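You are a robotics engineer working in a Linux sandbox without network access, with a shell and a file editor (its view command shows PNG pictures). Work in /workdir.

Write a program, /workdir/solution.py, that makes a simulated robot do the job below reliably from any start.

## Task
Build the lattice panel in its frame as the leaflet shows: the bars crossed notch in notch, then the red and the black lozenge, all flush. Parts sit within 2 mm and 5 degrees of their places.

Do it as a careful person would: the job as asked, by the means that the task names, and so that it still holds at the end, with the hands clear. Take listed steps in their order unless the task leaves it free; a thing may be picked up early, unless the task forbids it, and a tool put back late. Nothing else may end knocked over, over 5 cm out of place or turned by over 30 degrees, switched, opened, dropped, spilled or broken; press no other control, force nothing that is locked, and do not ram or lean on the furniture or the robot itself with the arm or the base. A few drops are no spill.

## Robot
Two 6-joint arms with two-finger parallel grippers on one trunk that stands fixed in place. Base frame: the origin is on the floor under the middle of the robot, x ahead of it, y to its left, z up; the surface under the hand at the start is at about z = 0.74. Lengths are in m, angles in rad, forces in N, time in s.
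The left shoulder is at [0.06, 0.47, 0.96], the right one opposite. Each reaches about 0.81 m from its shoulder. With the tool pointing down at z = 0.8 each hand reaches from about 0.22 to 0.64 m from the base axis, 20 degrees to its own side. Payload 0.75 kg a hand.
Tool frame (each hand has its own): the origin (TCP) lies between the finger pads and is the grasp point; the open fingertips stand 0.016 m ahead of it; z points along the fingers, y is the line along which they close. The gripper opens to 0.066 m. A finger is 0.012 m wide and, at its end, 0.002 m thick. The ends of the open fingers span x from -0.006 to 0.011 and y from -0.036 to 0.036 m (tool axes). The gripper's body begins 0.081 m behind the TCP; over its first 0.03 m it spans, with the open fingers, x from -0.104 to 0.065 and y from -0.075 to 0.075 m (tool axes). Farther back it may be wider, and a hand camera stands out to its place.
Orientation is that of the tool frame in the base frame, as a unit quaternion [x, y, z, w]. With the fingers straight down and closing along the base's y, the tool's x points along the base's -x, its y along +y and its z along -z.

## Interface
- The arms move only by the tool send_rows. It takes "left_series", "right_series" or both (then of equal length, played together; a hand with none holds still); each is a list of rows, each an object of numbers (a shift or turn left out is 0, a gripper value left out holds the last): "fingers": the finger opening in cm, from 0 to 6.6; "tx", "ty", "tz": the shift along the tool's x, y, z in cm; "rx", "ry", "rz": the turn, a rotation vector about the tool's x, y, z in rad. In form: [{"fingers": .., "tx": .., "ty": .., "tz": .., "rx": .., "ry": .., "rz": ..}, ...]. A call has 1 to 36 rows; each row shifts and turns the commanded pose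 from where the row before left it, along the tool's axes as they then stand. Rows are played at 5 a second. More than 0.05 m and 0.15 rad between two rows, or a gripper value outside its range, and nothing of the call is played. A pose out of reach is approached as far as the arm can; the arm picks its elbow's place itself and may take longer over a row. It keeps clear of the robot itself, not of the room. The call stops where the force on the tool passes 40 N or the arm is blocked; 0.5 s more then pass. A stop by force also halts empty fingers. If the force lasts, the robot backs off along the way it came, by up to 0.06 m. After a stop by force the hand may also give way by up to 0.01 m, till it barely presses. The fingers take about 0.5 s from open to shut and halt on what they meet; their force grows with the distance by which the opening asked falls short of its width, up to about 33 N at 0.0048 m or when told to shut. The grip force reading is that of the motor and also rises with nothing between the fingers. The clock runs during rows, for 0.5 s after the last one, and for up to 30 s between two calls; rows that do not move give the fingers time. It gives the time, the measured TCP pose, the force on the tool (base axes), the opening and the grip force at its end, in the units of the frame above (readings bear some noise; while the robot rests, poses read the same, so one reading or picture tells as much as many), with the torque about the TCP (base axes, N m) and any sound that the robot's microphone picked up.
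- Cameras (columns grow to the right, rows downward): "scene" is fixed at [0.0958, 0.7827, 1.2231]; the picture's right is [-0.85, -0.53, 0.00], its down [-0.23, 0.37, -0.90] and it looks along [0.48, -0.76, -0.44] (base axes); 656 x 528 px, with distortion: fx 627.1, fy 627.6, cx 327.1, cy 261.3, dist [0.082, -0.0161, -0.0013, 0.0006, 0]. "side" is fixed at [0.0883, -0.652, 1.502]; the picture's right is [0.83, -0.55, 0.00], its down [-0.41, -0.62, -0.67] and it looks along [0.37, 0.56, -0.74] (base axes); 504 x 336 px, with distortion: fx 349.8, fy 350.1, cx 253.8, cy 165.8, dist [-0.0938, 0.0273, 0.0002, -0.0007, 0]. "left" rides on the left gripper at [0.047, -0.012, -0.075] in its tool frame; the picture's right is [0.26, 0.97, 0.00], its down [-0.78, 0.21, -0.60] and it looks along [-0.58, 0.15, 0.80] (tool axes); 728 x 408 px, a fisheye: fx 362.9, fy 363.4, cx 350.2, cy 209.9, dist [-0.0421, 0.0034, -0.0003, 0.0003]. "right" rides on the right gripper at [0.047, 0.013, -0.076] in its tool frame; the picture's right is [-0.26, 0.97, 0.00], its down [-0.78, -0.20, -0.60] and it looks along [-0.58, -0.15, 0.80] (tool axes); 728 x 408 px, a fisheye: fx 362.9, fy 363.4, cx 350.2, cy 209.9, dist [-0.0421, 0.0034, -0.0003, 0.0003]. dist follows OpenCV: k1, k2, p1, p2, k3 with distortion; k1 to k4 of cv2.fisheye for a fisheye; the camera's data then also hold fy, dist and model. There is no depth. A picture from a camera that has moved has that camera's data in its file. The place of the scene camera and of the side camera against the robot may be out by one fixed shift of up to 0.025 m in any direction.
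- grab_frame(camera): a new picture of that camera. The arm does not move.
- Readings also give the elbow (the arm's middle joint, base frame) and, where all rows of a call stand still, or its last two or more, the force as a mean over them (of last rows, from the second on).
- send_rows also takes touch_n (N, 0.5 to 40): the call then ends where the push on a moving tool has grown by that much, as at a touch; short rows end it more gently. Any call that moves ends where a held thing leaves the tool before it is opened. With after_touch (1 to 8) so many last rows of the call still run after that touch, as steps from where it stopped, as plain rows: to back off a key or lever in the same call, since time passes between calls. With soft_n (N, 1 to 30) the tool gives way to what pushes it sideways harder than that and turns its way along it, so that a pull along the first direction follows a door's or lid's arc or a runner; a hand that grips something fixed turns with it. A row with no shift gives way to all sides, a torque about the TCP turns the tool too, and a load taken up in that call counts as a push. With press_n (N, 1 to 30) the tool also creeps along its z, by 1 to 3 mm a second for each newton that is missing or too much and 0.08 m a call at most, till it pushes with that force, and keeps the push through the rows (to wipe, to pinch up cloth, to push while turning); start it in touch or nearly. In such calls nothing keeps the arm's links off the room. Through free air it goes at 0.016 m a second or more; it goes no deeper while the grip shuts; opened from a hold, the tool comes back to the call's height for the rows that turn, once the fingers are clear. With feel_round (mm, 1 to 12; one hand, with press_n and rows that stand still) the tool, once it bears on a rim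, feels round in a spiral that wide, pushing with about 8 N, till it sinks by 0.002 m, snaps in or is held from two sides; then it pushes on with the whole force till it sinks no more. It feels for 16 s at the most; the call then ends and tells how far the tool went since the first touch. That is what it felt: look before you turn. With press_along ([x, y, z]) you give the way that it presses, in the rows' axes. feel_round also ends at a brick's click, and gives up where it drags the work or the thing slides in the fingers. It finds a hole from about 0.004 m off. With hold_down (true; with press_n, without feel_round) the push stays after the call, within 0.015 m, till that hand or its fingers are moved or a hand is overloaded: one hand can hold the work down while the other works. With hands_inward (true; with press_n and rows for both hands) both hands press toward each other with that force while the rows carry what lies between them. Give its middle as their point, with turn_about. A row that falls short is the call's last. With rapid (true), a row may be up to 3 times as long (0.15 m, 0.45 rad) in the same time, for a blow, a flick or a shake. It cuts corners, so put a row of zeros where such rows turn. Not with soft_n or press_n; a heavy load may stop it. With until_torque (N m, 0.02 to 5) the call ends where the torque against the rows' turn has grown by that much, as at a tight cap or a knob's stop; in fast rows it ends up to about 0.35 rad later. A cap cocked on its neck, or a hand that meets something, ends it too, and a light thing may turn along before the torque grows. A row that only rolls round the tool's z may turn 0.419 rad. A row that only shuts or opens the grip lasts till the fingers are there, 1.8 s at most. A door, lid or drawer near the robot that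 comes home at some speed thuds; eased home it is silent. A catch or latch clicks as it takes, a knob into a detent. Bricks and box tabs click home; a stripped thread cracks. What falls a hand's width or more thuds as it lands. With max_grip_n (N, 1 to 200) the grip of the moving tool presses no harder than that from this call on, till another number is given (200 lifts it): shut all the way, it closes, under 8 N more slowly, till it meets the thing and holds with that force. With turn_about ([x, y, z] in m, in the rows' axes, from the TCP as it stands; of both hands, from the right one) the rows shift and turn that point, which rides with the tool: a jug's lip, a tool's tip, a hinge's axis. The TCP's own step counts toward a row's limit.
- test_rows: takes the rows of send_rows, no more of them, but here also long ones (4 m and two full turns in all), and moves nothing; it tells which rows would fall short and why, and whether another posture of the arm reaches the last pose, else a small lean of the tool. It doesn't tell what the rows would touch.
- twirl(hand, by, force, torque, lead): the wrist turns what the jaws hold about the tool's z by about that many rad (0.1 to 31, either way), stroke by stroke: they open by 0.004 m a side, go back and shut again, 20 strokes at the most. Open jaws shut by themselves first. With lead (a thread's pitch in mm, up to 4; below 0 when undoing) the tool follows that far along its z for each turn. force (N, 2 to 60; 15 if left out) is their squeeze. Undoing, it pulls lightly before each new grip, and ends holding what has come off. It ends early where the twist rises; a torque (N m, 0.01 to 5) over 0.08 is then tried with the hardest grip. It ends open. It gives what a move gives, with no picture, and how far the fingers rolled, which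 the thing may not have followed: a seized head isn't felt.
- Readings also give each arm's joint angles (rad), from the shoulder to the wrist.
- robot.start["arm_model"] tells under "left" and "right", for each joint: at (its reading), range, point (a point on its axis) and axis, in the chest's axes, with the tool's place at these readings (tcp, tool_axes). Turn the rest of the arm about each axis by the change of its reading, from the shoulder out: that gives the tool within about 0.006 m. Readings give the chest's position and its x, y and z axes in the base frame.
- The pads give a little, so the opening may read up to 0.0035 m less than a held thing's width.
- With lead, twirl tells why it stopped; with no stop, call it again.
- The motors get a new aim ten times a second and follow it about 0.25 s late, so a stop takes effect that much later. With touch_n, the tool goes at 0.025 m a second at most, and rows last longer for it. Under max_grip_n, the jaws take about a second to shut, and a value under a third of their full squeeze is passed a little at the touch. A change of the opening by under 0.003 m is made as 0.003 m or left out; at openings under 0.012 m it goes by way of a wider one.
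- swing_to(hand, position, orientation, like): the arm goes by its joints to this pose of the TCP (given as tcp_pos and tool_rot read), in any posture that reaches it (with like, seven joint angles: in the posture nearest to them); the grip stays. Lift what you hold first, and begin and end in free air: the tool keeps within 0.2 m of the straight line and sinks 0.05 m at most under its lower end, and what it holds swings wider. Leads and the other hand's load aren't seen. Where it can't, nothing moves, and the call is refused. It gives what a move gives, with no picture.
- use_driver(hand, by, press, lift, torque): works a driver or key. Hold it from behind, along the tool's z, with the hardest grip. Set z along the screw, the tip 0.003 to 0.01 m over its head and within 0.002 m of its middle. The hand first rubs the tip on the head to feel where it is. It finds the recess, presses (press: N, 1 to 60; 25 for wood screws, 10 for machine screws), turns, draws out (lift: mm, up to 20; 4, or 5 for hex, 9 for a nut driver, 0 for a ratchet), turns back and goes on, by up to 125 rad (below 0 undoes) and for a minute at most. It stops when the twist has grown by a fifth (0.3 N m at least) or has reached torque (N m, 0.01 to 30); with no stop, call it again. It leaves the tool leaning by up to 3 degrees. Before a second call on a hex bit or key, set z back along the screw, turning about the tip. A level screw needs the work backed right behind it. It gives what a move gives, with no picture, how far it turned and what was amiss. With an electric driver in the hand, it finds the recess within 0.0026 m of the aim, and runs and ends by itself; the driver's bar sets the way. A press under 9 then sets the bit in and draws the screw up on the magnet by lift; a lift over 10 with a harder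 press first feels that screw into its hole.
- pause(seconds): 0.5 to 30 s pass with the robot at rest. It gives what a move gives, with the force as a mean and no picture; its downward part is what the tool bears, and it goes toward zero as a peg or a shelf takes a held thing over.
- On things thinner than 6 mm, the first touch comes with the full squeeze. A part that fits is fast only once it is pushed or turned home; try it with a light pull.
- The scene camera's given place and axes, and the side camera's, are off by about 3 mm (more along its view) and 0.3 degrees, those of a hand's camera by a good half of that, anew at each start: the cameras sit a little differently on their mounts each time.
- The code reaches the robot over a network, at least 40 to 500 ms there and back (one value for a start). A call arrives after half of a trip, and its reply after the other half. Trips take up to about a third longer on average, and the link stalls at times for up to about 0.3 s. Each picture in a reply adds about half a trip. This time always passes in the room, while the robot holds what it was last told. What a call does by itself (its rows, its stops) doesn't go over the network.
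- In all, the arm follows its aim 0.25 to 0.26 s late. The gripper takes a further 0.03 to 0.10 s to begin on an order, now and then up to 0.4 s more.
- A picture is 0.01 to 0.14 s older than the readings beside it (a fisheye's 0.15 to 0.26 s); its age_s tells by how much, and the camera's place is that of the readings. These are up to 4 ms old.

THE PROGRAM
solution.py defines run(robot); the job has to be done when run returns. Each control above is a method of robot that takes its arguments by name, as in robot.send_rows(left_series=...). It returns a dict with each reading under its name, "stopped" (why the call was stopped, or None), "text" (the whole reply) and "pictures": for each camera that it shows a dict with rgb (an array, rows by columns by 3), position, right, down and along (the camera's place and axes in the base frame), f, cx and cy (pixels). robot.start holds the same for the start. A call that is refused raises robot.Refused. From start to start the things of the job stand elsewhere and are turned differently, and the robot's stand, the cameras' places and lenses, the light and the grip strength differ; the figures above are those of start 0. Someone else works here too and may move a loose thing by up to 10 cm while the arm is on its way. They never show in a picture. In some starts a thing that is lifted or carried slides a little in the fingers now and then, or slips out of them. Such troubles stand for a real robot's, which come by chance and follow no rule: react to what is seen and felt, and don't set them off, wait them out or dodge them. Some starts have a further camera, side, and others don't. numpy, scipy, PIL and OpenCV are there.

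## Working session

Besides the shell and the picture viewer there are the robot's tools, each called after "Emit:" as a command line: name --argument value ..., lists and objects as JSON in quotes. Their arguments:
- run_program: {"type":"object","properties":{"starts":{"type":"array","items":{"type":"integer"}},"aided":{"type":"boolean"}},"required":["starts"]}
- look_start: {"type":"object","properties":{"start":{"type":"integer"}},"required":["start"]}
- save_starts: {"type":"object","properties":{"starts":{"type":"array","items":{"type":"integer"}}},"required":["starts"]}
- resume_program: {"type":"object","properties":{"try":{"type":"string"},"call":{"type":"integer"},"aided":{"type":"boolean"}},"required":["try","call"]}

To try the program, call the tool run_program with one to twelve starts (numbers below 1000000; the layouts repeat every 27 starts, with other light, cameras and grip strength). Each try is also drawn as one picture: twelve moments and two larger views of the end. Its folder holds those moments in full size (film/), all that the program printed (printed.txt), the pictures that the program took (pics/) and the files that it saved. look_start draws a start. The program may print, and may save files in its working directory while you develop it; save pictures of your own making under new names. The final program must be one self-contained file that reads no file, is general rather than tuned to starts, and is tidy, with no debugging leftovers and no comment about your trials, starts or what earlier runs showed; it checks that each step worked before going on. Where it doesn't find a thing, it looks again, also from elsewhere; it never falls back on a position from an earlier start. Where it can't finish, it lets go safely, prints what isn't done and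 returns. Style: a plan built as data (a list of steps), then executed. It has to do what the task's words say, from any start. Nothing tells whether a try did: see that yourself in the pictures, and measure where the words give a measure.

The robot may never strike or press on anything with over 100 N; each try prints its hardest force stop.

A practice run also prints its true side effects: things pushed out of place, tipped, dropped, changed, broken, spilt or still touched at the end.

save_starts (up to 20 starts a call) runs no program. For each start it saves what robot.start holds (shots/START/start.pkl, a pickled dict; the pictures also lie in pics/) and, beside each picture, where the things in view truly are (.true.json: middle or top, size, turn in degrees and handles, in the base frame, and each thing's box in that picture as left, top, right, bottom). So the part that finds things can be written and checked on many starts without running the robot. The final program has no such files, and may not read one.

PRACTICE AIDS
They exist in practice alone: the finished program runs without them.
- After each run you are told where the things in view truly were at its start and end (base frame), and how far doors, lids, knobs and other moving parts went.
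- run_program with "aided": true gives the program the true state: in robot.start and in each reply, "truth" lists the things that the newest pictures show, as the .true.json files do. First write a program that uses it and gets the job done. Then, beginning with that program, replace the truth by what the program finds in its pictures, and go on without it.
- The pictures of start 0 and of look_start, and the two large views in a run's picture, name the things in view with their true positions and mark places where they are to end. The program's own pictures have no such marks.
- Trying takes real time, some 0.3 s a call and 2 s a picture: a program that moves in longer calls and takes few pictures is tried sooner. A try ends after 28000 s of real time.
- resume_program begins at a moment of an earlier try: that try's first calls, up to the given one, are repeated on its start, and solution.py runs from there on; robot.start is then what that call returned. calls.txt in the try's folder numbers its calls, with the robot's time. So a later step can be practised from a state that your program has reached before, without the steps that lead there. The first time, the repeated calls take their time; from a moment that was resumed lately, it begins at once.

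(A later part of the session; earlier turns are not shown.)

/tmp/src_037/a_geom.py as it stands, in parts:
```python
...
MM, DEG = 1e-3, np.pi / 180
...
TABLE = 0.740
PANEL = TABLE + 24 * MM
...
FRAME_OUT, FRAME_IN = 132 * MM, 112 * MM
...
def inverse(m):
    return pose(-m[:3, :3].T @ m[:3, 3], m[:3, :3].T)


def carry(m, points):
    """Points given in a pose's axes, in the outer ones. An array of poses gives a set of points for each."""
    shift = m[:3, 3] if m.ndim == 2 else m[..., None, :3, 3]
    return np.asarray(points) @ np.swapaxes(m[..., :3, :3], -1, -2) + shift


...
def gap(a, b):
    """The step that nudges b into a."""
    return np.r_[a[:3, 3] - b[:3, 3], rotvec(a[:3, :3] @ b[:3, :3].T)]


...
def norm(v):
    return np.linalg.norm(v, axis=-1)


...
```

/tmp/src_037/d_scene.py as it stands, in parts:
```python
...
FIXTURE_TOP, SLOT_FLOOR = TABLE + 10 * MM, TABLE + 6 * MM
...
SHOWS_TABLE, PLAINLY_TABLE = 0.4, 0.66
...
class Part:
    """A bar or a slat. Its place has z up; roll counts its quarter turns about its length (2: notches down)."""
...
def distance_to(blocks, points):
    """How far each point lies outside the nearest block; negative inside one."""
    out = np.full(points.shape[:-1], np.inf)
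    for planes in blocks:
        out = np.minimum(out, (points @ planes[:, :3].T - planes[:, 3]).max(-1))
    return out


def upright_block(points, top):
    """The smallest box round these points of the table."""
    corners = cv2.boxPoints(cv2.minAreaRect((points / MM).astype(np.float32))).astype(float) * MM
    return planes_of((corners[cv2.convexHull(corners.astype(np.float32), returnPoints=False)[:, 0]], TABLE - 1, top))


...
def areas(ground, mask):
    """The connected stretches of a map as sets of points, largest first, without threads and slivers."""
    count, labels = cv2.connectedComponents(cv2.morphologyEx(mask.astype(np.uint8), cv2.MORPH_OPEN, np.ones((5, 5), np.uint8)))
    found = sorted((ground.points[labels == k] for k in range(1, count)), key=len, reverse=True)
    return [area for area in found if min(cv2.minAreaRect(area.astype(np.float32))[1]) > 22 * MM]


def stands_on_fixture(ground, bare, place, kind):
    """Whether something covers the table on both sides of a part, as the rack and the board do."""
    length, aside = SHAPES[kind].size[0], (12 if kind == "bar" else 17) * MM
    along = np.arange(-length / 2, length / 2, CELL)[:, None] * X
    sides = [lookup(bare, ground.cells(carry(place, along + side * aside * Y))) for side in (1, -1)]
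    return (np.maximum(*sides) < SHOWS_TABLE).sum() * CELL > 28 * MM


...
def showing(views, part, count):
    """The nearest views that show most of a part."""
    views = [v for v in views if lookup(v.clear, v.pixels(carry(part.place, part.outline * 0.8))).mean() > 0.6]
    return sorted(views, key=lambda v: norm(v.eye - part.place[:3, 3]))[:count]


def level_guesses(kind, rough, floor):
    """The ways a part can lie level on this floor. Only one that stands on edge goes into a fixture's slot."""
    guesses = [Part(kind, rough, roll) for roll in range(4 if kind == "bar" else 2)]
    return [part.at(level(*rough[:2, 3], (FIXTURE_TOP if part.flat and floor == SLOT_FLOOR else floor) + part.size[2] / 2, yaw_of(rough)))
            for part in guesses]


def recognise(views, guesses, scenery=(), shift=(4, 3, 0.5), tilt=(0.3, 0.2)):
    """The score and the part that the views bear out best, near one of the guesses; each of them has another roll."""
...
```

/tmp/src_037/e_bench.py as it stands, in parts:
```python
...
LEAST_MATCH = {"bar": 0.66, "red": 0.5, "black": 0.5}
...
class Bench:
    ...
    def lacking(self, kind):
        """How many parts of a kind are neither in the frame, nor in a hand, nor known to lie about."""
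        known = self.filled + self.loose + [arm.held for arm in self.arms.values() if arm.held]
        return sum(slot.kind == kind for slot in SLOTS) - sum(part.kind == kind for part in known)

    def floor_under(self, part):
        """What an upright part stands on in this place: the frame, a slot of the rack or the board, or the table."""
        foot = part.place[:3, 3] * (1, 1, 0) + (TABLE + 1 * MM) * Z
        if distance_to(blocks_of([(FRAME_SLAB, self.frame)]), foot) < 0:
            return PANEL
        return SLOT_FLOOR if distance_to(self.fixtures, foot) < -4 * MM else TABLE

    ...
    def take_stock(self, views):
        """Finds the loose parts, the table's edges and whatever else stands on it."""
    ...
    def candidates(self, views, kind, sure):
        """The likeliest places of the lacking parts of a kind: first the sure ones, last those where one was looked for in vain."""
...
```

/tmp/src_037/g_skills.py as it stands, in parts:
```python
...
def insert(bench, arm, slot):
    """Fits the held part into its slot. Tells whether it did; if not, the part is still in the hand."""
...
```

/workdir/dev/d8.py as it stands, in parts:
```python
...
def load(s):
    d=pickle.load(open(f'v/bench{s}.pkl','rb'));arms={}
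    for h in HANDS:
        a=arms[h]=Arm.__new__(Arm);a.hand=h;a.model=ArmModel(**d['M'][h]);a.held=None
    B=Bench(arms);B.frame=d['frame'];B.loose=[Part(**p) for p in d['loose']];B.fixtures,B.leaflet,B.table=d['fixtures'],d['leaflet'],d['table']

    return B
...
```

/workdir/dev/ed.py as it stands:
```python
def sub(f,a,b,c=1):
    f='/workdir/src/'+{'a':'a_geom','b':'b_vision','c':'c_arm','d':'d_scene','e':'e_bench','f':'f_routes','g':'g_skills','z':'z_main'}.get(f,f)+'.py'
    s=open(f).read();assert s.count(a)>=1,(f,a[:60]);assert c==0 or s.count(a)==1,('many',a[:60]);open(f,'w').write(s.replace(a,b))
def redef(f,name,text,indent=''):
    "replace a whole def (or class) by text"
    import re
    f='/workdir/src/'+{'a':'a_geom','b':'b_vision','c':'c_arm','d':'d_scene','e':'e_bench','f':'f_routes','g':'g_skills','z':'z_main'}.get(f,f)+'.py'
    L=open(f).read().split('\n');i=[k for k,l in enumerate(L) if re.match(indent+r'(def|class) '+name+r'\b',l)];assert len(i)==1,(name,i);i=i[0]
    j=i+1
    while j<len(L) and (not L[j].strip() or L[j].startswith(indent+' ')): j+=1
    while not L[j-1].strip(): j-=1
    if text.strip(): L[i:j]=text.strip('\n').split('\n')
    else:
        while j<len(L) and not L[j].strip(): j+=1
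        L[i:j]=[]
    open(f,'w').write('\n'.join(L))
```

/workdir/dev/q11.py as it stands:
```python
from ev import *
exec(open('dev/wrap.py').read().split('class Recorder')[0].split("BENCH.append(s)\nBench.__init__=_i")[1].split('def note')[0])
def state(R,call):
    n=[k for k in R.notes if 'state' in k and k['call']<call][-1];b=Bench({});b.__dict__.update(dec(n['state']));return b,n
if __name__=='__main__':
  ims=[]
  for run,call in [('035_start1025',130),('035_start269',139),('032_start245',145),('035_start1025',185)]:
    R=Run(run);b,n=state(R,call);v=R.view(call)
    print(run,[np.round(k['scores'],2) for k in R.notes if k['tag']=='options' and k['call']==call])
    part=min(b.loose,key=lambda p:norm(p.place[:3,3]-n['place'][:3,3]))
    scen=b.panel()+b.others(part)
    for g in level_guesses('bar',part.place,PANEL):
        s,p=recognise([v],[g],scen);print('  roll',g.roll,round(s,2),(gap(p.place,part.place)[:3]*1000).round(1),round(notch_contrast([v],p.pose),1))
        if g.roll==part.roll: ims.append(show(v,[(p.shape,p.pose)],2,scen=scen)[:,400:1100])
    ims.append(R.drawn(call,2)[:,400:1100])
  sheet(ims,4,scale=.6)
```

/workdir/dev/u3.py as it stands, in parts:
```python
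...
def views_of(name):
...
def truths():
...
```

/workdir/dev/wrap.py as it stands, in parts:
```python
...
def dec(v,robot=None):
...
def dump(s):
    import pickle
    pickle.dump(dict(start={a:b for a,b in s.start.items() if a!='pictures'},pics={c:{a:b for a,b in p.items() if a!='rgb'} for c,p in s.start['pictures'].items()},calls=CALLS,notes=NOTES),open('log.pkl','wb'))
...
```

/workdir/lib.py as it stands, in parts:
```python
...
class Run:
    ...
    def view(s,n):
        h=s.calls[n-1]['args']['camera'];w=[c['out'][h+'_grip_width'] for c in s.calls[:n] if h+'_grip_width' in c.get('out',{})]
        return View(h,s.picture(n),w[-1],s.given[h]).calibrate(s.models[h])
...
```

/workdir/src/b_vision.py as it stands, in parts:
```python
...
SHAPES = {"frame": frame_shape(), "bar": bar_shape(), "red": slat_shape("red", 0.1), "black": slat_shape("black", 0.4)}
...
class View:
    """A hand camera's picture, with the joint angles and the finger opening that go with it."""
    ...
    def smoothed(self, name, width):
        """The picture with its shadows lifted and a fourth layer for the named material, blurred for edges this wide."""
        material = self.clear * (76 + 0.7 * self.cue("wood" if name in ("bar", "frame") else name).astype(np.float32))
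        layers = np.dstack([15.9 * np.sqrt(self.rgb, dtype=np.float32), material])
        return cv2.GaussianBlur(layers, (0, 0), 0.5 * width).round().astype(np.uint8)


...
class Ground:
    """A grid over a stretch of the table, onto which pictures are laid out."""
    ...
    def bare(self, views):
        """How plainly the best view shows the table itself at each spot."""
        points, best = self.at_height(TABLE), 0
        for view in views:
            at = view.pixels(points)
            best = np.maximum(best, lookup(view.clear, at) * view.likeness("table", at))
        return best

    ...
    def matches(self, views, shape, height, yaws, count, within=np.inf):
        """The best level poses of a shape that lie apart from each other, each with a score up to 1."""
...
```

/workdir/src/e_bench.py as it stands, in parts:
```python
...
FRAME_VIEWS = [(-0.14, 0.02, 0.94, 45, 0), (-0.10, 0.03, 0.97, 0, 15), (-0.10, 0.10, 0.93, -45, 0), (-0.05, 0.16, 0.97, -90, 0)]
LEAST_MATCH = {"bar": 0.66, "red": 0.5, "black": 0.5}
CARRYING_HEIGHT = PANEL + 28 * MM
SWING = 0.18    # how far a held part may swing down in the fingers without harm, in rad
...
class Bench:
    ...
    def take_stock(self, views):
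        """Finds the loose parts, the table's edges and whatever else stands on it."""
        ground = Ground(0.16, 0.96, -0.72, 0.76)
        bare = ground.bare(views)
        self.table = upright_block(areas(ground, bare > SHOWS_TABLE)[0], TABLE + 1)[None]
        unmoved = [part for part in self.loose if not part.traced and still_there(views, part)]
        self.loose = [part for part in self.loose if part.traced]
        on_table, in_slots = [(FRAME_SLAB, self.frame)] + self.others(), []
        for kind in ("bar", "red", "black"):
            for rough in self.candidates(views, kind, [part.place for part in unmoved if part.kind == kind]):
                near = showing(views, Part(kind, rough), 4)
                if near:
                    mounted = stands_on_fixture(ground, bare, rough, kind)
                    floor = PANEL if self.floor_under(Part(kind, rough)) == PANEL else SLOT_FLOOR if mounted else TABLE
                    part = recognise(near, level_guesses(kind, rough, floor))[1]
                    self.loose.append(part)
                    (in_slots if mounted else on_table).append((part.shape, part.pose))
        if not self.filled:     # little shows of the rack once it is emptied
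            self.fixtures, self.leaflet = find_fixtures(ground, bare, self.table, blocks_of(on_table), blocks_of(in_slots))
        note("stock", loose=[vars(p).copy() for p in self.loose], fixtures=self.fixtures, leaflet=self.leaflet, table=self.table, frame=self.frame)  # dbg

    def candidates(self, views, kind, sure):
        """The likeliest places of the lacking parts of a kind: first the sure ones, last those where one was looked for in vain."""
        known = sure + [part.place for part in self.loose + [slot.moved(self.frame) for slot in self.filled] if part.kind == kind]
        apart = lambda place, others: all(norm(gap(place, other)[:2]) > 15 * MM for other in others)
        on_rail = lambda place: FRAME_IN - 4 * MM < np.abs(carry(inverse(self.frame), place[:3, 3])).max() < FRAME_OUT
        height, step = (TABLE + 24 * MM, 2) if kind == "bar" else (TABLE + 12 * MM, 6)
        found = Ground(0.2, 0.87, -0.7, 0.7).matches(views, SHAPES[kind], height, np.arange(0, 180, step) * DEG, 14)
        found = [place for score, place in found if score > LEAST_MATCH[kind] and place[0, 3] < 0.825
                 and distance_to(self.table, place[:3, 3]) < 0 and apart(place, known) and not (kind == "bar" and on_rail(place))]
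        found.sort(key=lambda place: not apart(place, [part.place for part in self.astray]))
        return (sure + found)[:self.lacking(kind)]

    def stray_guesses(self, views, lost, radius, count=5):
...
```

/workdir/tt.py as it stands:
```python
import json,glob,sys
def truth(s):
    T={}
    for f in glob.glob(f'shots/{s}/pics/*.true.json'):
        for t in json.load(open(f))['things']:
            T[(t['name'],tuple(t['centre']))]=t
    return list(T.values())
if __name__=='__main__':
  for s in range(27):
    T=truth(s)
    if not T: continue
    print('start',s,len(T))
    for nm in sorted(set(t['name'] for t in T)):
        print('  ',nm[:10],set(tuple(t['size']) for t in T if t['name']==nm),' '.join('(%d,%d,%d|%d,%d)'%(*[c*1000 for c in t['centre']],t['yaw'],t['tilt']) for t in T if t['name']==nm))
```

View /workdir/v/a.png

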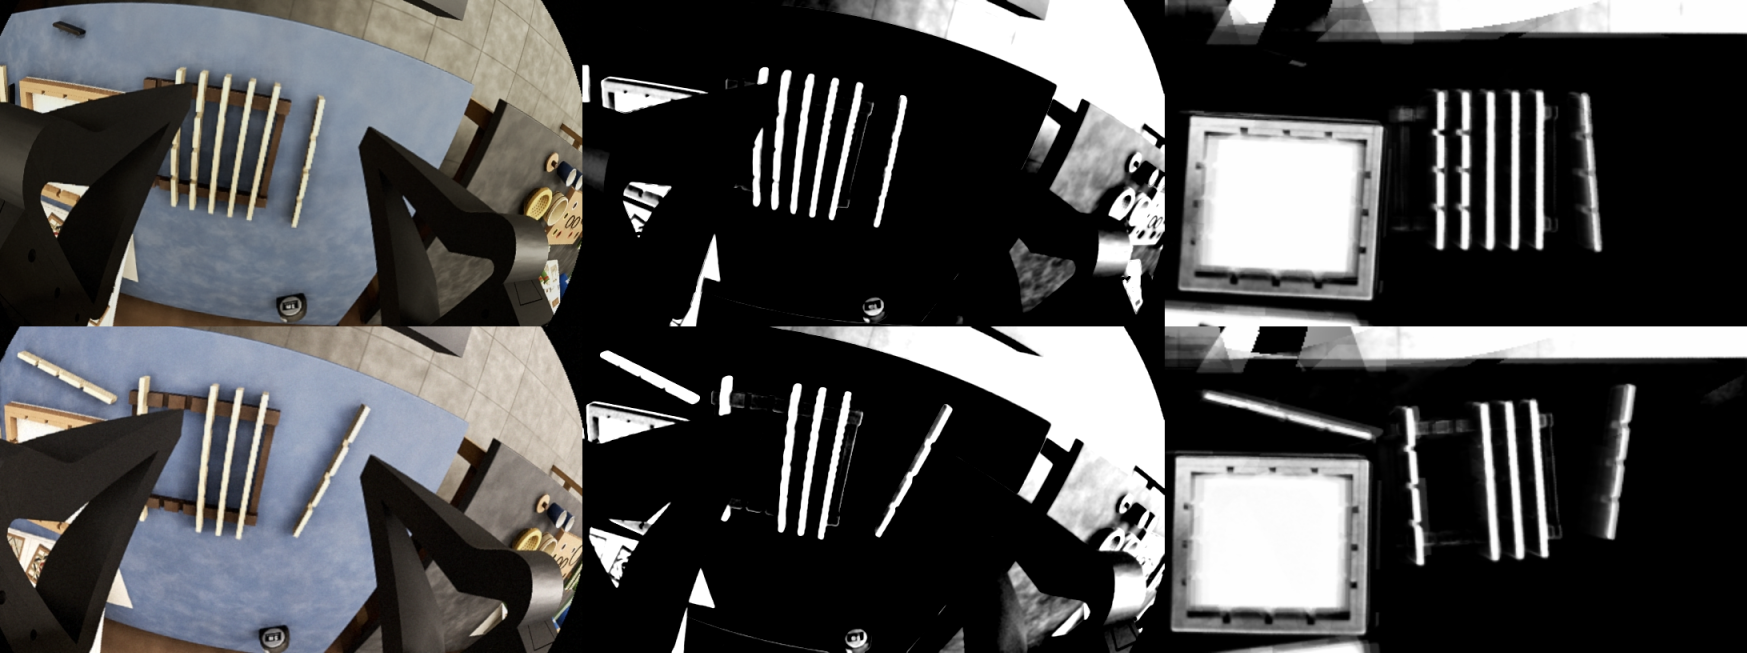

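```bash
cd /workdir && cat > dev/u5.py <<'E'
from q11 import *
sys.path.insert(0,'dev');from u3 import views_of,truths
from multiprocessing import Pool
def job(name):
    V,F,M=views_of(name);T=TR[int(name.split('start')[1])%27];out=[]
    b=Bench({});b.frame=F;ground = Ground(0.16, 0.96, -0.72, 0.76);bare=ground.bare(V);b.table=upright_block(areas(ground, bare > SHOWS_TABLE)[0], TABLE + 1)[None]
    for kind in ('bar','red','black'):
        height, step = (TABLE + 24 * MM, 2) if kind == "bar" else (TABLE + 12 * MM, 6)
        on_rail = lambda place: FRAME_IN - 4 * MM < np.abs(carry(inverse(F), place[:3, 3])).max() < FRAME_OUT
        found=[(s,p) for s,p in Ground(0.2, 0.87, -0.7, 0.7).matches(V, SHAPES[kind], height, np.arange(0, 180, step) * DEG, 14) if p[0,3]<.825 and not(kind=='bar' and on_rail(p)) and distance_to(b.table,p[:3,3])<0 and s>LEAST_MATCH[kind]-.22]
        true=[any(k==kind and norm(p[:2,3]-t)<.03 for k,t in T) for s,p in found]
        last=max([i for i,t in enumerate(true) if t],default=-1)
        for i,(s,rough) in enumerate(found):
            if true[i] and i!=last: continue
            near=showing(V,Part(kind,rough),4)
            if not near: continue
            mounted=stands_on_fixture(ground,bare,rough,kind)
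            floor = PANEL if b.floor_under(Part(kind, rough)) == PANEL else SLOT_FLOOR if mounted else TABLE
            sc,part=recognise(near,level_guesses(kind,rough,floor))
            out.append((name,kind,true[i],round(s,2),round(sc,2),(rough[:2,3]*1000).round().tolist(),part.roll))
    return out
if __name__=='__main__':
    TR=truths();D=[os.path.basename(d) for p in sys.argv[2:] for d in sorted(glob.glob('runs/'+p))];O=[]
    with Pool(2) as p:
        for o in p.imap(job,D,1): O+=o;pickle.dump(O,open(sys.argv[1],'wb'))
E
grep -n "BARELY.*=" src/*.py | head -2; for i in $(seq 114); do pgrep -f "dev/u3.py" >/dev/null || break; sleep 5; done; wc -l /tmp/m2.log; cat > dev/u6.py <<'E'
from lib import *
O=sum([pickle.load(open(f,'rb')) for f in sys.argv[1:]],[]);print(len(O))
for k in ('bar','red','black'):
    for i,n in enumerate(('old','new')):
        print(k,n,'weakest true',[(o[0][2:].replace('start',''),o[1][i][k][0]) for o in sorted(O,key=lambda o:o[1][i][k][0])[:7]],'| best false',sorted([o[1][i][k][1] for o in O])[-6:])
print('white',[(o[0],o[2],o[3]) for o in sorted(O,key=lambda o:-max(o[2].values()))[:6]])
E
./r dev/u6.py /tmp/m1.pkl /tmp/m2.pkl
```

```text
src/d_scene.py:9:BARELY, FAINT, SHOWN, FAIR, PLAIN = 0.25, 0.42, 0.45, 0.53, 0.68   # scores for how well a picture shows a thing in a pose
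src/g_skills.py:93:    if support < (BARELY if expected else FAINT if found.roll == part.roll else PLAIN):
97 /tmp/m2.log
120
bar old weakest true [('7_1045', 0.47), ('7_1043', 0.68), ('1_216', 0.68), ('3_255', 0.69), ('0_171', 0.69), ('9_143', 0.69), ('6_278', 0.72)] | best false [0.64, 0.64, 0.64, 0.65, 0.65, 0.65]
bar new weakest true [('9_143', 0.7), ('7_1043', 0.74), ('6_278', 0.76), ('2_251', 0.76), ('1_216', 0.76), ('5_270', 0.77), ('3_255', 0.77)] | best false [0.64, 0.64, 0.64, 0.65, 0.65, 0.65]
red old weakest true [('4_1034', 0.72), ('7_119', 0.72), ('7_1042', 0.75), ('2_251', 0.75), ('9_143', 0.76), ('7_97', 0.77), ('7_1044', 0.78)] | best false [0.42, 0.43, 0.44, 0.45, 0.46, 0.46]
red new weakest true [('4_1034', 0.72), ('7_119', 0.72), ('7_1042', 0.75), ('2_251', 0.75), ('9_143', 0.76), ('7_97', 0.77), ('7_1044', 0.78)] | best false [0.42, 0.43, 0.44, 0.45, 0.46, 0.46]
black old weakest true [('1_216', 0.67), ('7_99', 0.68), ('1_215', 0.69), ('0_181', 0.69), ('6_296', 0.71), ('4_1024', 0.72), ('7_1046', 0.73)] | best false [0.53, 0.54, 0.58, 0.58, 0.59, 0.59]
black new weakest true [('1_216', 0.67), ('7_99', 0.68), ('1_215', 0.69), ('0_181', 0.69), ('6_296', 0.71), ('4_1024', 0.72), ('7_1046', 0.73)] | best false [0.53, 0.54, 0.58, 0.58, 0.59, 0.59]
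white [('029_start159', {'left': 5, 'right': 15}, {'left': [0.0, 0.0, -0.01], 'right': [-0.02, 0.0, -0.02]}), ('036_start158', {'left': 2, 'right': 10}, {'left': [0.01, 0.0, -0.04], 'right': [0.01, 0.0, -0.03]}), ('029_start158', {'left': 2, 'right': 10}, {'left': [0.01, 0.0, -0.04], 'right': [0.01, 0.0, -0.03]}), ('027_start123', {'left': 7, 'right': 10}, {'left': [0.03, 0.0, -0.02], 'right': [-0.0, 0.0, -0.01]}), ('037_start1045', {'left': 9, 'right': 7}, {'left': [0.03, 0.0, -0.08], 'right': [-0.0, 0.0, -0.07]}), ('031_start206', {'left': 9, 'right': 0}, {'left': [-0.0, 0.0, -0.01], 'right': [0.06, 0.0, -0.05]})]
```

```bash
cd /workdir && time timeout 575 ./r dev/u5.py /tmp/f1.pkl '037*' '036*' '029*' '031*'; cat > dev/u7.py <<'E'
from lib import *
O=pickle.load(open('/tmp/f1.pkl','rb'));print(len({o[0] for o in O}))
for k in ('bar','red','black'):
    T=[o for o in O if o[1]==k and o[2]];Fa=[o for o in O if o[1]==k and not o[2]]
    print(k,'true',len(T),sorted(o[4] for o in T)[:8],np.median([o[4] for o in T]),'false',len(Fa))
    for o in sorted(Fa,key=lambda o:-o[4])[:6]: print('    ',o)
E
./r dev/u7.py
```

```text
48
bar true 48 [np.float64(0.67), np.float64(0.71), np.float64(0.72), np.float64(0.73), np.float64(0.73), np.float64(0.76), np.float64(0.76), np.float64(0.76)] 0.82 false 191
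     ('029_start139', 'bar', False, 0.62, np.float64(0.59), [354.0, -292.0], 2)
     ('031_start216', 'bar', False, 0.55, np.float64(0.59), [410.0, -292.0], 1)
     ('037_start1037', 'bar', False, 0.58, np.float64(0.57), [408.0, -246.0], 1)
     ('036_start281', 'bar', False, 0.58, np.float64(0.57), [408.0, -246.0], 1)
     ('036_start281', 'bar', False, 0.47, np.float64(0.56), [508.0, -354.0], 3)
     ('029_start161', 'bar', False, 0.46, np.float64(0.56), [544.0, -446.0], 2)
red true 48 [np.float64(0.36), np.float64(0.41), np.float64(0.47), np.float64(0.56), np.float64(0.61), np.float64(0.61), np.float64(0.61), np.float64(0.61)] 0.645 false 138
     ('031_start206', 'red', False, 0.28, np.float64(0.59), [500.0, -456.0], 0)
     ('037_start1038', 'red', False, 0.31, np.float64(0.56), [532.0, -506.0], 0)
     ('031_start204', 'red', False, 0.44, np.float64(0.56), [612.0, -290.0], 0)
     ('037_start1039', 'red', False, 0.29, np.float64(0.55), [472.0, -548.0], 0)
     ('037_start1043', 'red', False, 0.3, np.float64(0.55), [432.0, -400.0], 0)
     ('036_start281', 'red', False, 0.33, np.float64(0.55), [748.0, -334.0], 0)
black true 48 [np.float64(0.39), np.float64(0.39), np.float64(0.58), np.float64(0.61), np.float64(0.61), np.float64(0.62), np.float64(0.62), np.float64(0.62)] 0.675 false 209
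     ('029_start143', 'black', False, 0.4, np.float64(0.59), [346.0, 72.0], 0)
     ('036_start278', 'black', False, 0.4, np.float64(0.58), [364.0, 138.0], 0)
     ('031_start206', 'black', False, 0.39, np.float64(0.58), [384.0, 242.0], 1)
     ('037_start1036', 'black', False, 0.38, np.float64(0.55), [434.0, 332.0], 0)
     ('029_start137', 'black', False, 0.52, np.float64(0.55), [390.0, 272.0], 0)
     ('029_start143', 'black', False, 0.42, np.float64(0.55), [320.0, -16.0], 0)
real	6m15.825s
user	12m4.571s
sys	0m14.328s
```

```bash
cd /workdir && cat > dev/e.py <<'E'
from ed import *
sub('e_bench','''            for rough in self.candidates(views, kind, [part.place for part in unmoved if part.kind == kind]):
                near = showing(views, Part(kind, rough), 4)
                if near:
''','''            for match, rough in self.candidates(views, kind, [part.place for part in unmoved if part.kind == kind]):
                near = showing(views, Part(kind, rough), 4)
                if near and self.lacking(kind) > 0:
''')
sub('e_bench','''                    part = recognise(near, level_guesses(kind, rough, floor))[1]
                    self.loose.append(part)
                    (in_slots if mounted else on_table).append((part.shape, part.pose))
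''','''                    outline, part = recognise(near, level_guesses(kind, rough, floor))
                    if match > GOOD_MATCH[kind] or (outline > CLEAR_OUTLINE and floor != PANEL):
                        self.loose.append(part)
                        (in_slots if mounted else on_table).append((part.shape, part.pose))
''')
sub('e_bench','''LEAST_MATCH = {"bar": 0.66, "red": 0.5, "black": 0.5}
''','''GOOD_MATCH = {"bar": 0.66, "red": 0.5, "black": 0.5}
CLEAR_OUTLINE = 0.63    # the score that bears out a part whose colour is only a faint match
''')
sub('e_bench','''        """The likeliest places of the lacking parts of a kind: first the sure ones, last those where one was looked for in vain."""
''','''        """Matches and places for parts of a kind: first the sure ones, last those where one was looked for in vain."""
''')
sub('e_bench','''        found = [place for score, place in found if score > LEAST_MATCH[kind] and place[0, 3] < 0.825
''','''        found = [(match, place) for match, place in found if match > 0.7 * GOOD_MATCH[kind] and place[0, 3] < 0.825
''')
sub('e_bench','''        found.sort(key=lambda place: not apart(place, [part.place for part in self.astray]))
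        return (sure + found)[:self.lacking(kind)]
''','''        found.sort(key=lambda option: not apart(option[1], [part.place for part in self.astray]))
        return [(1.0, place) for place in sure] + found
''')
E
cd dev && python3 e.py; cd ..; grep -n LEAST_MATCH src/*.py; cat > dev/u8.py <<'E'
from q11 import *
from multiprocessing import Pool
# re-surveys: would any faint candidate be accepted if a part of each kind were lacking?
def job(a):
    d,k=a;R=Run(os.path.basename(d));st=[n for n in R.notes if n['tag']=='stock'][k]
    tr=max(n['call'] for n in R.notes if n['tag']=='trouble' and n['call']<st['call'])
    V=[R.view(n) for n in R.shots if tr<n<=st['call']][:16]
    b=Bench({});b.__dict__.update(dec(st['state']));old=list(b.loose);b.astray=[]
    lack=Bench.lacking
    b.lacking=lambda kind:lack(b,kind)+3
    b.take_stock(V)
    extra=[(p.kind,(p.place[:3,3]*1000).round().tolist()) for p in b.loose if not any(o.kind==p.kind and norm(gap(o.place,p.place)[:2])<.02 for o in old)]
    return d[5:],k,len(old),len(b.loose),extra
if __name__=='__main__':
    J=[]
    for d in sorted(glob.glob('runs/029*')+glob.glob('runs/03*')):
        if os.path.exists(d+'/log.pkl') and 'start204' not in d:
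            n=sum(n['tag']=='stock' for n in pickle.load(open(d+'/log.pkl','rb'))['notes']);J+=[(d,k) for k in range(1,min(n,3))]
    print(len(J),flush=True)
    with Pool(2) as p:
        for o in p.imap(job,J,1): print(*o,flush=True)
E
time timeout 560 ./r dev/u8.py | cut -c1-200
```

```text
56
029_start136 1 18 18 []
029_start159 1 18 18 []
029_start160 1 18 19 [('black', [549.0, 327.0, 755.0])]
030_start167 1 15 15 []
030_start167 2 14 16 [('black', [292.0, 128.0, 750.0]), ('black', [292.0, 82.0, 750.0])]
030_start169 1 15 15 []
030_start169 2 15 15 []
030_start171 1 16 16 []
030_start171 2 13 13 []
030_start172 1 7 7 []
030_start172 2 2 2 []
030_start174 1 18 19 [('black', [567.0, 281.0, 750.0])]
030_start174 2 13 13 []
030_start175 1 18 18 []
030_start175 2 17 17 []
030_start177 1 12 12 []
030_start181 1 17 17 []
030_start181 2 15 15 []
030_start184 1 18 18 []
030_start184 2 13 13 []
030_start186 1 12 12 []
030_start188 1 15 16 [('bar', [614.0, 270.0, 756.0])]
030_start188 2 15 16 [('bar', [615.0, 270.0, 756.0])]
030_start189 1 14 15 [('black', [373.0, 330.0, 749.0])]
030_start189 2 13 13 []
031_start202 1 17 17 []
031_start202 2 16 16 []
031_start203 1 15 15 []
031_start203 2 12 12 []
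031_start206 1 10 10 []
031_start206 2 8 8 []
031_start209 1 13 13 []
031_start209 2 11 11 []
031_start211 1 18 18 []
031_start211 2 9 9 []
031_start213 1 18 18 []
031_start213 2 17 17 []
031_start215 1 16 16 []
031_start215 2 15 15 []
031_start216 1 18 18 []
031_start216 2 11 11 []
031_start219 1 11 11 []
031_start219 2 11 11 []
031_start223 1 15 15 []
031_start223 2 14 14 []
031_start226 1 15 16 [('black', [472.0, 298.0, 750.0])]
031_start226 2 12 12 []
real	9m20.020s
user	0m0.006s
sys	0m0.005s
```

```bash
cd /workdir && pkill -f dev/u8.py; cat > dev/u9.py <<'E'
from q11 import *
from multiprocessing import Pool
def job(a):
    d,k,spots=a;R=Run(d);st=[n for n in R.notes if n['tag']=='stock'][k]
    tr=max(n['call'] for n in R.notes if n['tag']=='trouble' and n['call']<st['call'])
    V=[R.view(n) for n in R.shots if tr<n<=st['call']][:16]
    b=Bench({});b.__dict__.update(dec(st['state']));out=[]
    for m,p in b.candidates(V,'black',[]):
        if any(norm(p[:2,3]*1000-s)<15 for s in spots):
            out.append((round(m,2),[round(float(recognise(showing(V,Part('black',p),4),level_guesses('black',p,f))[0]),2) for f in (TABLE,SLOT_FLOOR)],round(float(distance_to(b.fixtures,p[:3,3]*(1,1,0)+Z*(TABLE+MM)))*1000)))
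    return d,out
if __name__=='__main__':
    with Pool(2) as p: print(*p.map(job,[('029_start160',1,[(549,327)]),('030_start167',2,[(292,128),(292,82)]),('030_start174',1,[(567,281)]),('030_start189',1,[(373,330)]),('031_start226',1,[(472,298)])],1),sep='\n')
E
./r dev/u9.py
```

```text
('029_start160', [(0.5, [0.37, 0.41], -9)])
('030_start167', [(0.45, [0.72, 0.68], 170), (0.38, [0.68, 0.67], 124)])
('030_start174', [(0.51, [0.49, 0.51], -9)])
('030_start189', [(0.51, [0.46, 0.43], -9)])
('031_start226', [(0.5, [0.42, 0.43], -9)])
```

```bash
cd /workdir && cat > dev/e.py <<'E'
from ed import *
sub('e_bench','''                    if match > GOOD_MATCH[kind] or (outline > CLEAR_OUTLINE and floor != PANEL):
''','''                    if kind != "bar" or match > SURE_BAR_MATCH or (outline > SURE_BAR_OUTLINE and floor != PANEL):
''')
sub('e_bench','''GOOD_MATCH = {"bar": 0.66, "red": 0.5, "black": 0.5}
CLEAR_OUTLINE = 0.63    # the score that bears out a part whose colour is only a faint match
''','''LEAST_MATCH = {"bar": 0.45, "red": 0.5, "black": 0.5}
SURE_BAR_MATCH, SURE_BAR_OUTLINE = 0.66, 0.63   # either score tells a bar from the board's edge
''')
sub('e_bench','match > 0.7 * GOOD_MATCH[kind]','match > LEAST_MATCH[kind]')
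E
cd dev && python3 e.py; cd ..; sed -n 114,150p src/e_bench.py; cat > dev/u10.py <<'E'
from q11 import *
sys.path.insert(0,'dev');from u3 import views_of,colours_old
V,F,M=views_of('037_start1045')
for old in (0,1):
    if old: View.colours=colours_old
    for v in V: v.maps={}
    View.smoothed.cache_clear()
    b=Bench({});b.frame=F;t=time.time();b.take_stock(V);print(old,len(b.loose),[((p.place[:3,3]*1000).round().tolist(),p.roll) for p in b.loose if p.kind=='bar'],time.time()-t)
E
./r dev/u10.py
```

```text
    # ------------------------------------------------------------ finding things

    def take_stock(self, views):
        """Finds the loose parts, the table's edges and whatever else stands on it."""
        ground = Ground(0.16, 0.96, -0.72, 0.76)
        bare = ground.bare(views)
        self.table = upright_block(areas(ground, bare > SHOWS_TABLE)[0], TABLE + 1)[None]
        unmoved = [part for part in self.loose if not part.traced and still_there(views, part)]
        self.loose = [part for part in self.loose if part.traced]
        on_table, in_slots = [(FRAME_SLAB, self.frame)] + self.others(), []
        for kind in ("bar", "red", "black"):
            for match, rough in self.candidates(views, kind, [part.place for part in unmoved if part.kind == kind]):
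                near = showing(views, Part(kind, rough), 4)
                if near and self.lacking(kind) > 0:
                    mounted = stands_on_fixture(ground, bare, rough, kind)
                    floor = PANEL if self.floor_under(Part(kind, rough)) == PANEL else SLOT_FLOOR if mounted else TABLE
                    outline, part = recognise(near, level_guesses(kind, rough, floor))
                    if kind != "bar" or match > SURE_BAR_MATCH or (outline > SURE_BAR_OUTLINE and floor != PANEL):
                        self.loose.append(part)
                        (in_slots if mounted else on_table).append((part.shape, part.pose))
        if not self.filled:     # little shows of the rack once it is emptied
            self.fixtures, self.leaflet = find_fixtures(ground, bare, self.table, blocks_of(on_table), blocks_of(in_slots))
        note("stock", loose=[vars(p).copy() for p in self.loose], fixtures=self.fixtures, leaflet=self.leaflet, table=self.table, frame=self.frame)  # dbg

    def candidates(self, views, kind, sure):
        """Matches and places for parts of a kind: first the sure ones, last those where one was looked for in vain."""
        known = sure + [part.place for part in self.loose + [slot.moved(self.frame) for slot in self.filled] if part.kind == kind]
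        apart = lambda place, others: all(norm(gap(place, other)[:2]) > 15 * MM for other in others)
        on_rail = lambda place: FRAME_IN - 4 * MM < np.abs(carry(inverse(self.frame), place[:3, 3])).max() < FRAME_OUT
        height, step = (TABLE + 24 * MM, 2) if kind == "bar" else (TABLE + 12 * MM, 6)
        found = Ground(0.2, 0.87, -0.7, 0.7).matches(views, SHAPES[kind], height, np.arange(0, 180, step) * DEG, 14)
        found = [(match, place) for match, place in found if match > LEAST_MATCH[kind] and place[0, 3] < 0.825
                 and distance_to(self.table, place[:3, 3]) < 0 and apart(place, known) and not (kind == "bar" and on_rail(place))]
        found.sort(key=lambda option: not apart(option[1], [part.place for part in self.astray]))
        return [(1.0, place) for place in sure] + found

    def stray_guesses(self, views, lost, radius, count=5):
0 18 [([488.0, 391.0, 756.0], 2), ([491.0, 289.0, 756.0], 0), ([492.0, 254.0, 756.0], 0), ([489.0, 357.0, 756.0], 2), ([487.0, 425.0, 756.0], 2), ([524.0, 527.0, 750.0], 0)] 11.505634546279907
1 15 [([492.0, 255.0, 756.0], 0), ([489.0, 286.0, 756.0], 0), ([489.0, 357.0, 756.0], 2)] 9.84878921508789
```

Emit:
save_starts --starts '[400,401,402,403,404,405,406,407,408,409,410,411,412,413,414,415,416,417,418,419]'

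```text
shots/400: start.pkl, pics/000_scene.true.json, pics/000_right.true.json, pics/000_left.true.json, pics/000_side.true.json
shots/401: start.pkl, pics/000_scene.true.json, pics/000_right.true.json, pics/000_left.true.json, pics/000_side.true.json
shots/402: start.pkl, pics/000_scene.true.json, pics/000_right.true.json, pics/000_left.true.json, pics/000_side.true.json
shots/403: start.pkl, pics/000_scene.true.json, pics/000_right.true.json, pics/000_left.true.json, pics/000_side.true.json
shots/404: start.pkl, pics/000_scene.true.json, pics/000_right.true.json, pics/000_left.true.json, pics/000_side.true.json
shots/405: start.pkl, pics/000_scene.true.json, pics/000_right.true.json, pics/000_left.true.json, pics/000_side.true.json
shots/406: start.pkl, pics/000_scene.true.json, pics/000_right.true.json, pics/000_left.true.json, pics/000_side.true.json
shots/407: start.pkl, pics/000_scene.true.json, pics/000_right.true.json, pics/000_left.true.json, pics/000_side.true.json
shots/408: start.pkl, pics/000_scene.true.json, pics/000_right.true.json, pics/000_left.true.json, pics/000_side.true.json
shots/409: start.pkl, pics/000_scene.true.json, pics/000_right.true.json, pics/000_left.true.json, pics/000_side.true.json
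shots/410: start.pkl, pics/000_scene.true.json, pics/000_right.true.json, pics/000_left.true.json, pics/000_side.true.json
shots/411: start.pkl, 
shots/412: start.pkl, pics/000_scene.true.json, pics/000_right.true.json, pics/000_left.true.json, pics/000_side.true.json
shots/413: start.pkl, pics/000_scene.true.json, pics/000_right.true.json, pics/000_left.true.json, pics/000_side.true.json
shots/414: start.pkl, pics/000_scene.true.json, pics/000_right.true.json, pics/000_left.true.json, pics/000_side.true.json
shots/415: start.pkl, pics/000_scene.true.json, pics/000_right.true.json, pics/000_left.true.json, pics/000_side.true.json
shots/416: start.pkl, 
shots/417: start.pkl, pics/000_scene.true.json, pics/000_right.true.json, pics/000_left.true.json, pics/000_side.true.json
shots/418: start.pkl, 
shots/419: start.pkl, pics/000_scene.true.json, pics/000_right.true.json, pics/000_left.true.json, pics/000_side.true.json
```

Emit:
save_starts --starts '[420,421,422,423,424,425,426,427,428,429,430,431,432,433,434,435,436,437,438,439]'

```text
shots/420: start.pkl, 
shots/421: start.pkl, 
shots/422: start.pkl, pics/000_scene.true.json, pics/000_right.true.json, pics/000_left.true.json, pics/000_side.true.json
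shots/423: start.pkl, 
shots/424: start.pkl, pics/000_scene.true.json, pics/000_right.true.json, pics/000_left.true.json, pics/000_side.true.json
shots/425: start.pkl, pics/000_scene.true.json, pics/000_right.true.json, pics/000_left.true.json, pics/000_side.true.json
shots/426: start.pkl, pics/000_scene.true.json, pics/000_right.true.json, pics/000_left.true.json, pics/000_side.true.json
shots/427: start.pkl, pics/000_scene.true.json, pics/000_right.true.json, pics/000_left.true.json, pics/000_side.true.json
shots/428: start.pkl, pics/000_scene.true.json, pics/000_right.true.json, pics/000_left.true.json, pics/000_side.true.json
shots/429: start.pkl, pics/000_scene.true.json, pics/000_right.true.json, pics/000_left.true.json, pics/000_side.true.json
shots/430: start.pkl, pics/000_scene.true.json, pics/000_right.true.json, pics/000_left.true.json, pics/000_side.true.json
shots/431: start.pkl, pics/000_scene.true.json, pics/000_right.true.json, pics/000_left.true.json, pics/000_side.true.json
shots/432: start.pkl, pics/000_scene.true.json, pics/000_right.true.json, pics/000_left.true.json, pics/000_side.true.json
shots/433: start.pkl, pics/000_scene.true.json, pics/000_right.true.json, pics/000_left.true.json, pics/000_side.true.json
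shots/434: start.pkl, pics/000_scene.true.json, pics/000_right.true.json, pics/000_left.true.json, pics/000_side.true.json
shots/435: start.pkl, pics/000_scene.true.json, pics/000_right.true.json, pics/000_left.true.json, pics/000_side.true.json
shots/436: start.pkl, pics/000_scene.true.json, pics/000_right.true.json, pics/000_left.true.json, pics/000_side.true.json
shots/437: start.pkl, pics/000_scene.true.json, pics/000_right.true.json, pics/000_left.true.json, pics/000_side.true.json
shots/438: start.pkl, 
shots/439: start.pkl, pics/000_scene.true.json, pics/000_right.true.json, pics/000_left.true.json, pics/000_side.true.json
```

Emit:
save_starts --starts '[440,441,442,443,444,445,446,447,448,449,450,451,452,453,454,455,456,457,458,459]'

```text
shots/440: start.pkl, pics/000_scene.true.json, pics/000_right.true.json, pics/000_left.true.json, pics/000_side.true.json
shots/441: start.pkl, pics/000_scene.true.json, pics/000_right.true.json, pics/000_left.true.json, pics/000_side.true.json
shots/442: start.pkl, pics/000_scene.true.json, pics/000_right.true.json, pics/000_left.true.json, pics/000_side.true.json
shots/443: start.pkl, 
shots/444: start.pkl, pics/000_scene.true.json, pics/000_right.true.json, pics/000_left.true.json, pics/000_side.true.json
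shots/445: start.pkl, 
shots/446: start.pkl, pics/000_scene.true.json, pics/000_right.true.json, pics/000_left.true.json, pics/000_side.true.json
shots/447: start.pkl, 
shots/448: start.pkl, 
shots/449: start.pkl, pics/000_scene.true.json, pics/000_right.true.json, pics/000_left.true.json, pics/000_side.true.json
shots/450: start.pkl, 
shots/451: start.pkl, pics/000_scene.true.json, pics/000_right.true.json, pics/000_left.true.json, pics/000_side.true.json
shots/452: start.pkl, pics/000_scene.true.json, pics/000_right.true.json, pics/000_left.true.json, pics/000_side.true.json
shots/453: start.pkl, pics/000_scene.true.json, pics/000_right.true.json, pics/000_left.true.json, pics/000_side.true.json
shots/454: start.pkl, pics/000_scene.true.json, pics/000_right.true.json, pics/000_left.true.json, pics/000_side.true.json
shots/455: start.pkl, pics/000_scene.true.json, pics/000_right.true.json, pics/000_left.true.json, pics/000_side.true.json
shots/456: start.pkl, pics/000_scene.true.json, pics/000_right.true.json, pics/000_left.true.json, pics/000_side.true.json
shots/457: start.pkl, pics/000_scene.true.json, pics/000_right.true.json, pics/000_left.true.json, pics/000_side.true.json
shots/458: start.pkl, pics/000_scene.true.json, pics/000_right.true.json, pics/000_left.true.json, pics/000_side.true.json
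shots/459: start.pkl, pics/000_scene.true.json, pics/000_right.true.json, pics/000_left.true.json, pics/000_side.true.json
```

Emit:
save_starts --starts '[460,461,462,463,464,465,466,467,468,469,470,471,472,473,474,475,476,477,478,479]'

```text
shots/460: start.pkl, pics/000_scene.true.json, pics/000_right.true.json, pics/000_left.true.json, pics/000_side.true.json
shots/461: start.pkl, pics/000_scene.true.json, pics/000_right.true.json, pics/000_left.true.json, pics/000_side.true.json
shots/462: start.pkl, pics/000_scene.true.json, pics/000_right.true.json, pics/000_left.true.json, pics/000_side.true.json
shots/463: start.pkl, pics/000_scene.true.json, pics/000_right.true.json, pics/000_left.true.json, pics/000_side.true.json
shots/464: start.pkl, pics/000_scene.true.json, pics/000_right.true.json, pics/000_left.true.json, pics/000_side.true.json
shots/465: start.pkl, 
shots/466: start.pkl, pics/000_scene.true.json, pics/000_right.true.json, pics/000_left.true.json, pics/000_side.true.json
shots/467: start.pkl, pics/000_scene.true.json, pics/000_right.true.json, pics/000_left.true.json, pics/000_side.true.json
shots/468: start.pkl, pics/000_scene.true.json, pics/000_right.true.json, pics/000_left.true.json, pics/000_side.true.json
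shots/469: start.pkl, pics/000_scene.true.json, pics/000_right.true.json, pics/000_left.true.json, pics/000_side.true.json
shots/470: start.pkl, 
shots/471: start.pkl, pics/000_scene.true.json, pics/000_right.true.json, pics/000_left.true.json, pics/000_side.true.json
shots/472: start.pkl, 
shots/473: start.pkl, pics/000_scene.true.json, pics/000_right.true.json, pics/000_left.true.json, pics/000_side.true.json
shots/474: start.pkl, 
shots/475: start.pkl, 
shots/476: start.pkl, pics/000_scene.true.json, pics/000_right.true.json, pics/000_left.true.json, pics/000_side.true.json
shots/477: start.pkl, 
shots/478: start.pkl, pics/000_scene.true.json, pics/000_right.true.json, pics/000_left.true.json, pics/000_side.true.json
shots/479: start.pkl, pics/000_scene.true.json, pics/000_right.true.json, pics/000_left.true.json, pics/000_side.true.json
```

Emit:
save_starts --starts '[480,481,482,483,484,485,486,487,488,489,490,491,492,493,494,495,496,497,498,499]'

```text
shots/480: start.pkl, pics/000_scene.true.json, pics/000_right.true.json, pics/000_left.true.json, pics/000_side.true.json
shots/481: start.pkl, pics/000_scene.true.json, pics/000_right.true.json, pics/000_left.true.json, pics/000_side.true.json
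shots/482: start.pkl, pics/000_scene.true.json, pics/000_right.true.json, pics/000_left.true.json, pics/000_side.true.json
shots/483: start.pkl, pics/000_scene.true.json, pics/000_right.true.json, pics/000_left.true.json, pics/000_side.true.json
shots/484: start.pkl, pics/000_scene.true.json, pics/000_right.true.json, pics/000_left.true.json, pics/000_side.true.json
shots/485: start.pkl, pics/000_scene.true.json, pics/000_right.true.json, pics/000_left.true.json, pics/000_side.true.json
shots/486: start.pkl, pics/000_scene.true.json, pics/000_right.true.json, pics/000_left.true.json, pics/000_side.true.json
shots/487: start.pkl, pics/000_scene.true.json, pics/000_right.true.json, pics/000_left.true.json, pics/000_side.true.json
shots/488: start.pkl, pics/000_scene.true.json, pics/000_right.true.json, pics/000_left.true.json, pics/000_side.true.json
shots/489: start.pkl, pics/000_scene.true.json, pics/000_right.true.json, pics/000_left.true.json, pics/000_side.true.json
shots/490: start.pkl, pics/000_scene.true.json, pics/000_right.true.json, pics/000_left.true.json, pics/000_side.true.json
shots/491: start.pkl, pics/000_scene.true.json, pics/000_right.true.json, pics/000_left.true.json, pics/000_side.true.json
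shots/492: start.pkl, 
shots/493: start.pkl, pics/000_scene.true.json, pics/000_right.true.json, pics/000_left.true.json, pics/000_side.true.json
shots/494: start.pkl, pics/000_scene.true.json, pics/000_right.true.json, pics/000_left.true.json, pics/000_side.true.json
shots/495: start.pkl, pics/000_scene.true.json, pics/000_right.true.json, pics/000_left.true.json, pics/000_side.true.json
shots/496: start.pkl, pics/000_scene.true.json, pics/000_right.true.json, pics/000_left.true.json, pics/000_side.true.json
shots/497: start.pkl, 
shots/498: start.pkl, pics/000_scene.true.json, pics/000_right.true.json, pics/000_left.true.json, pics/000_side.true.json
shots/499: start.pkl, 
```

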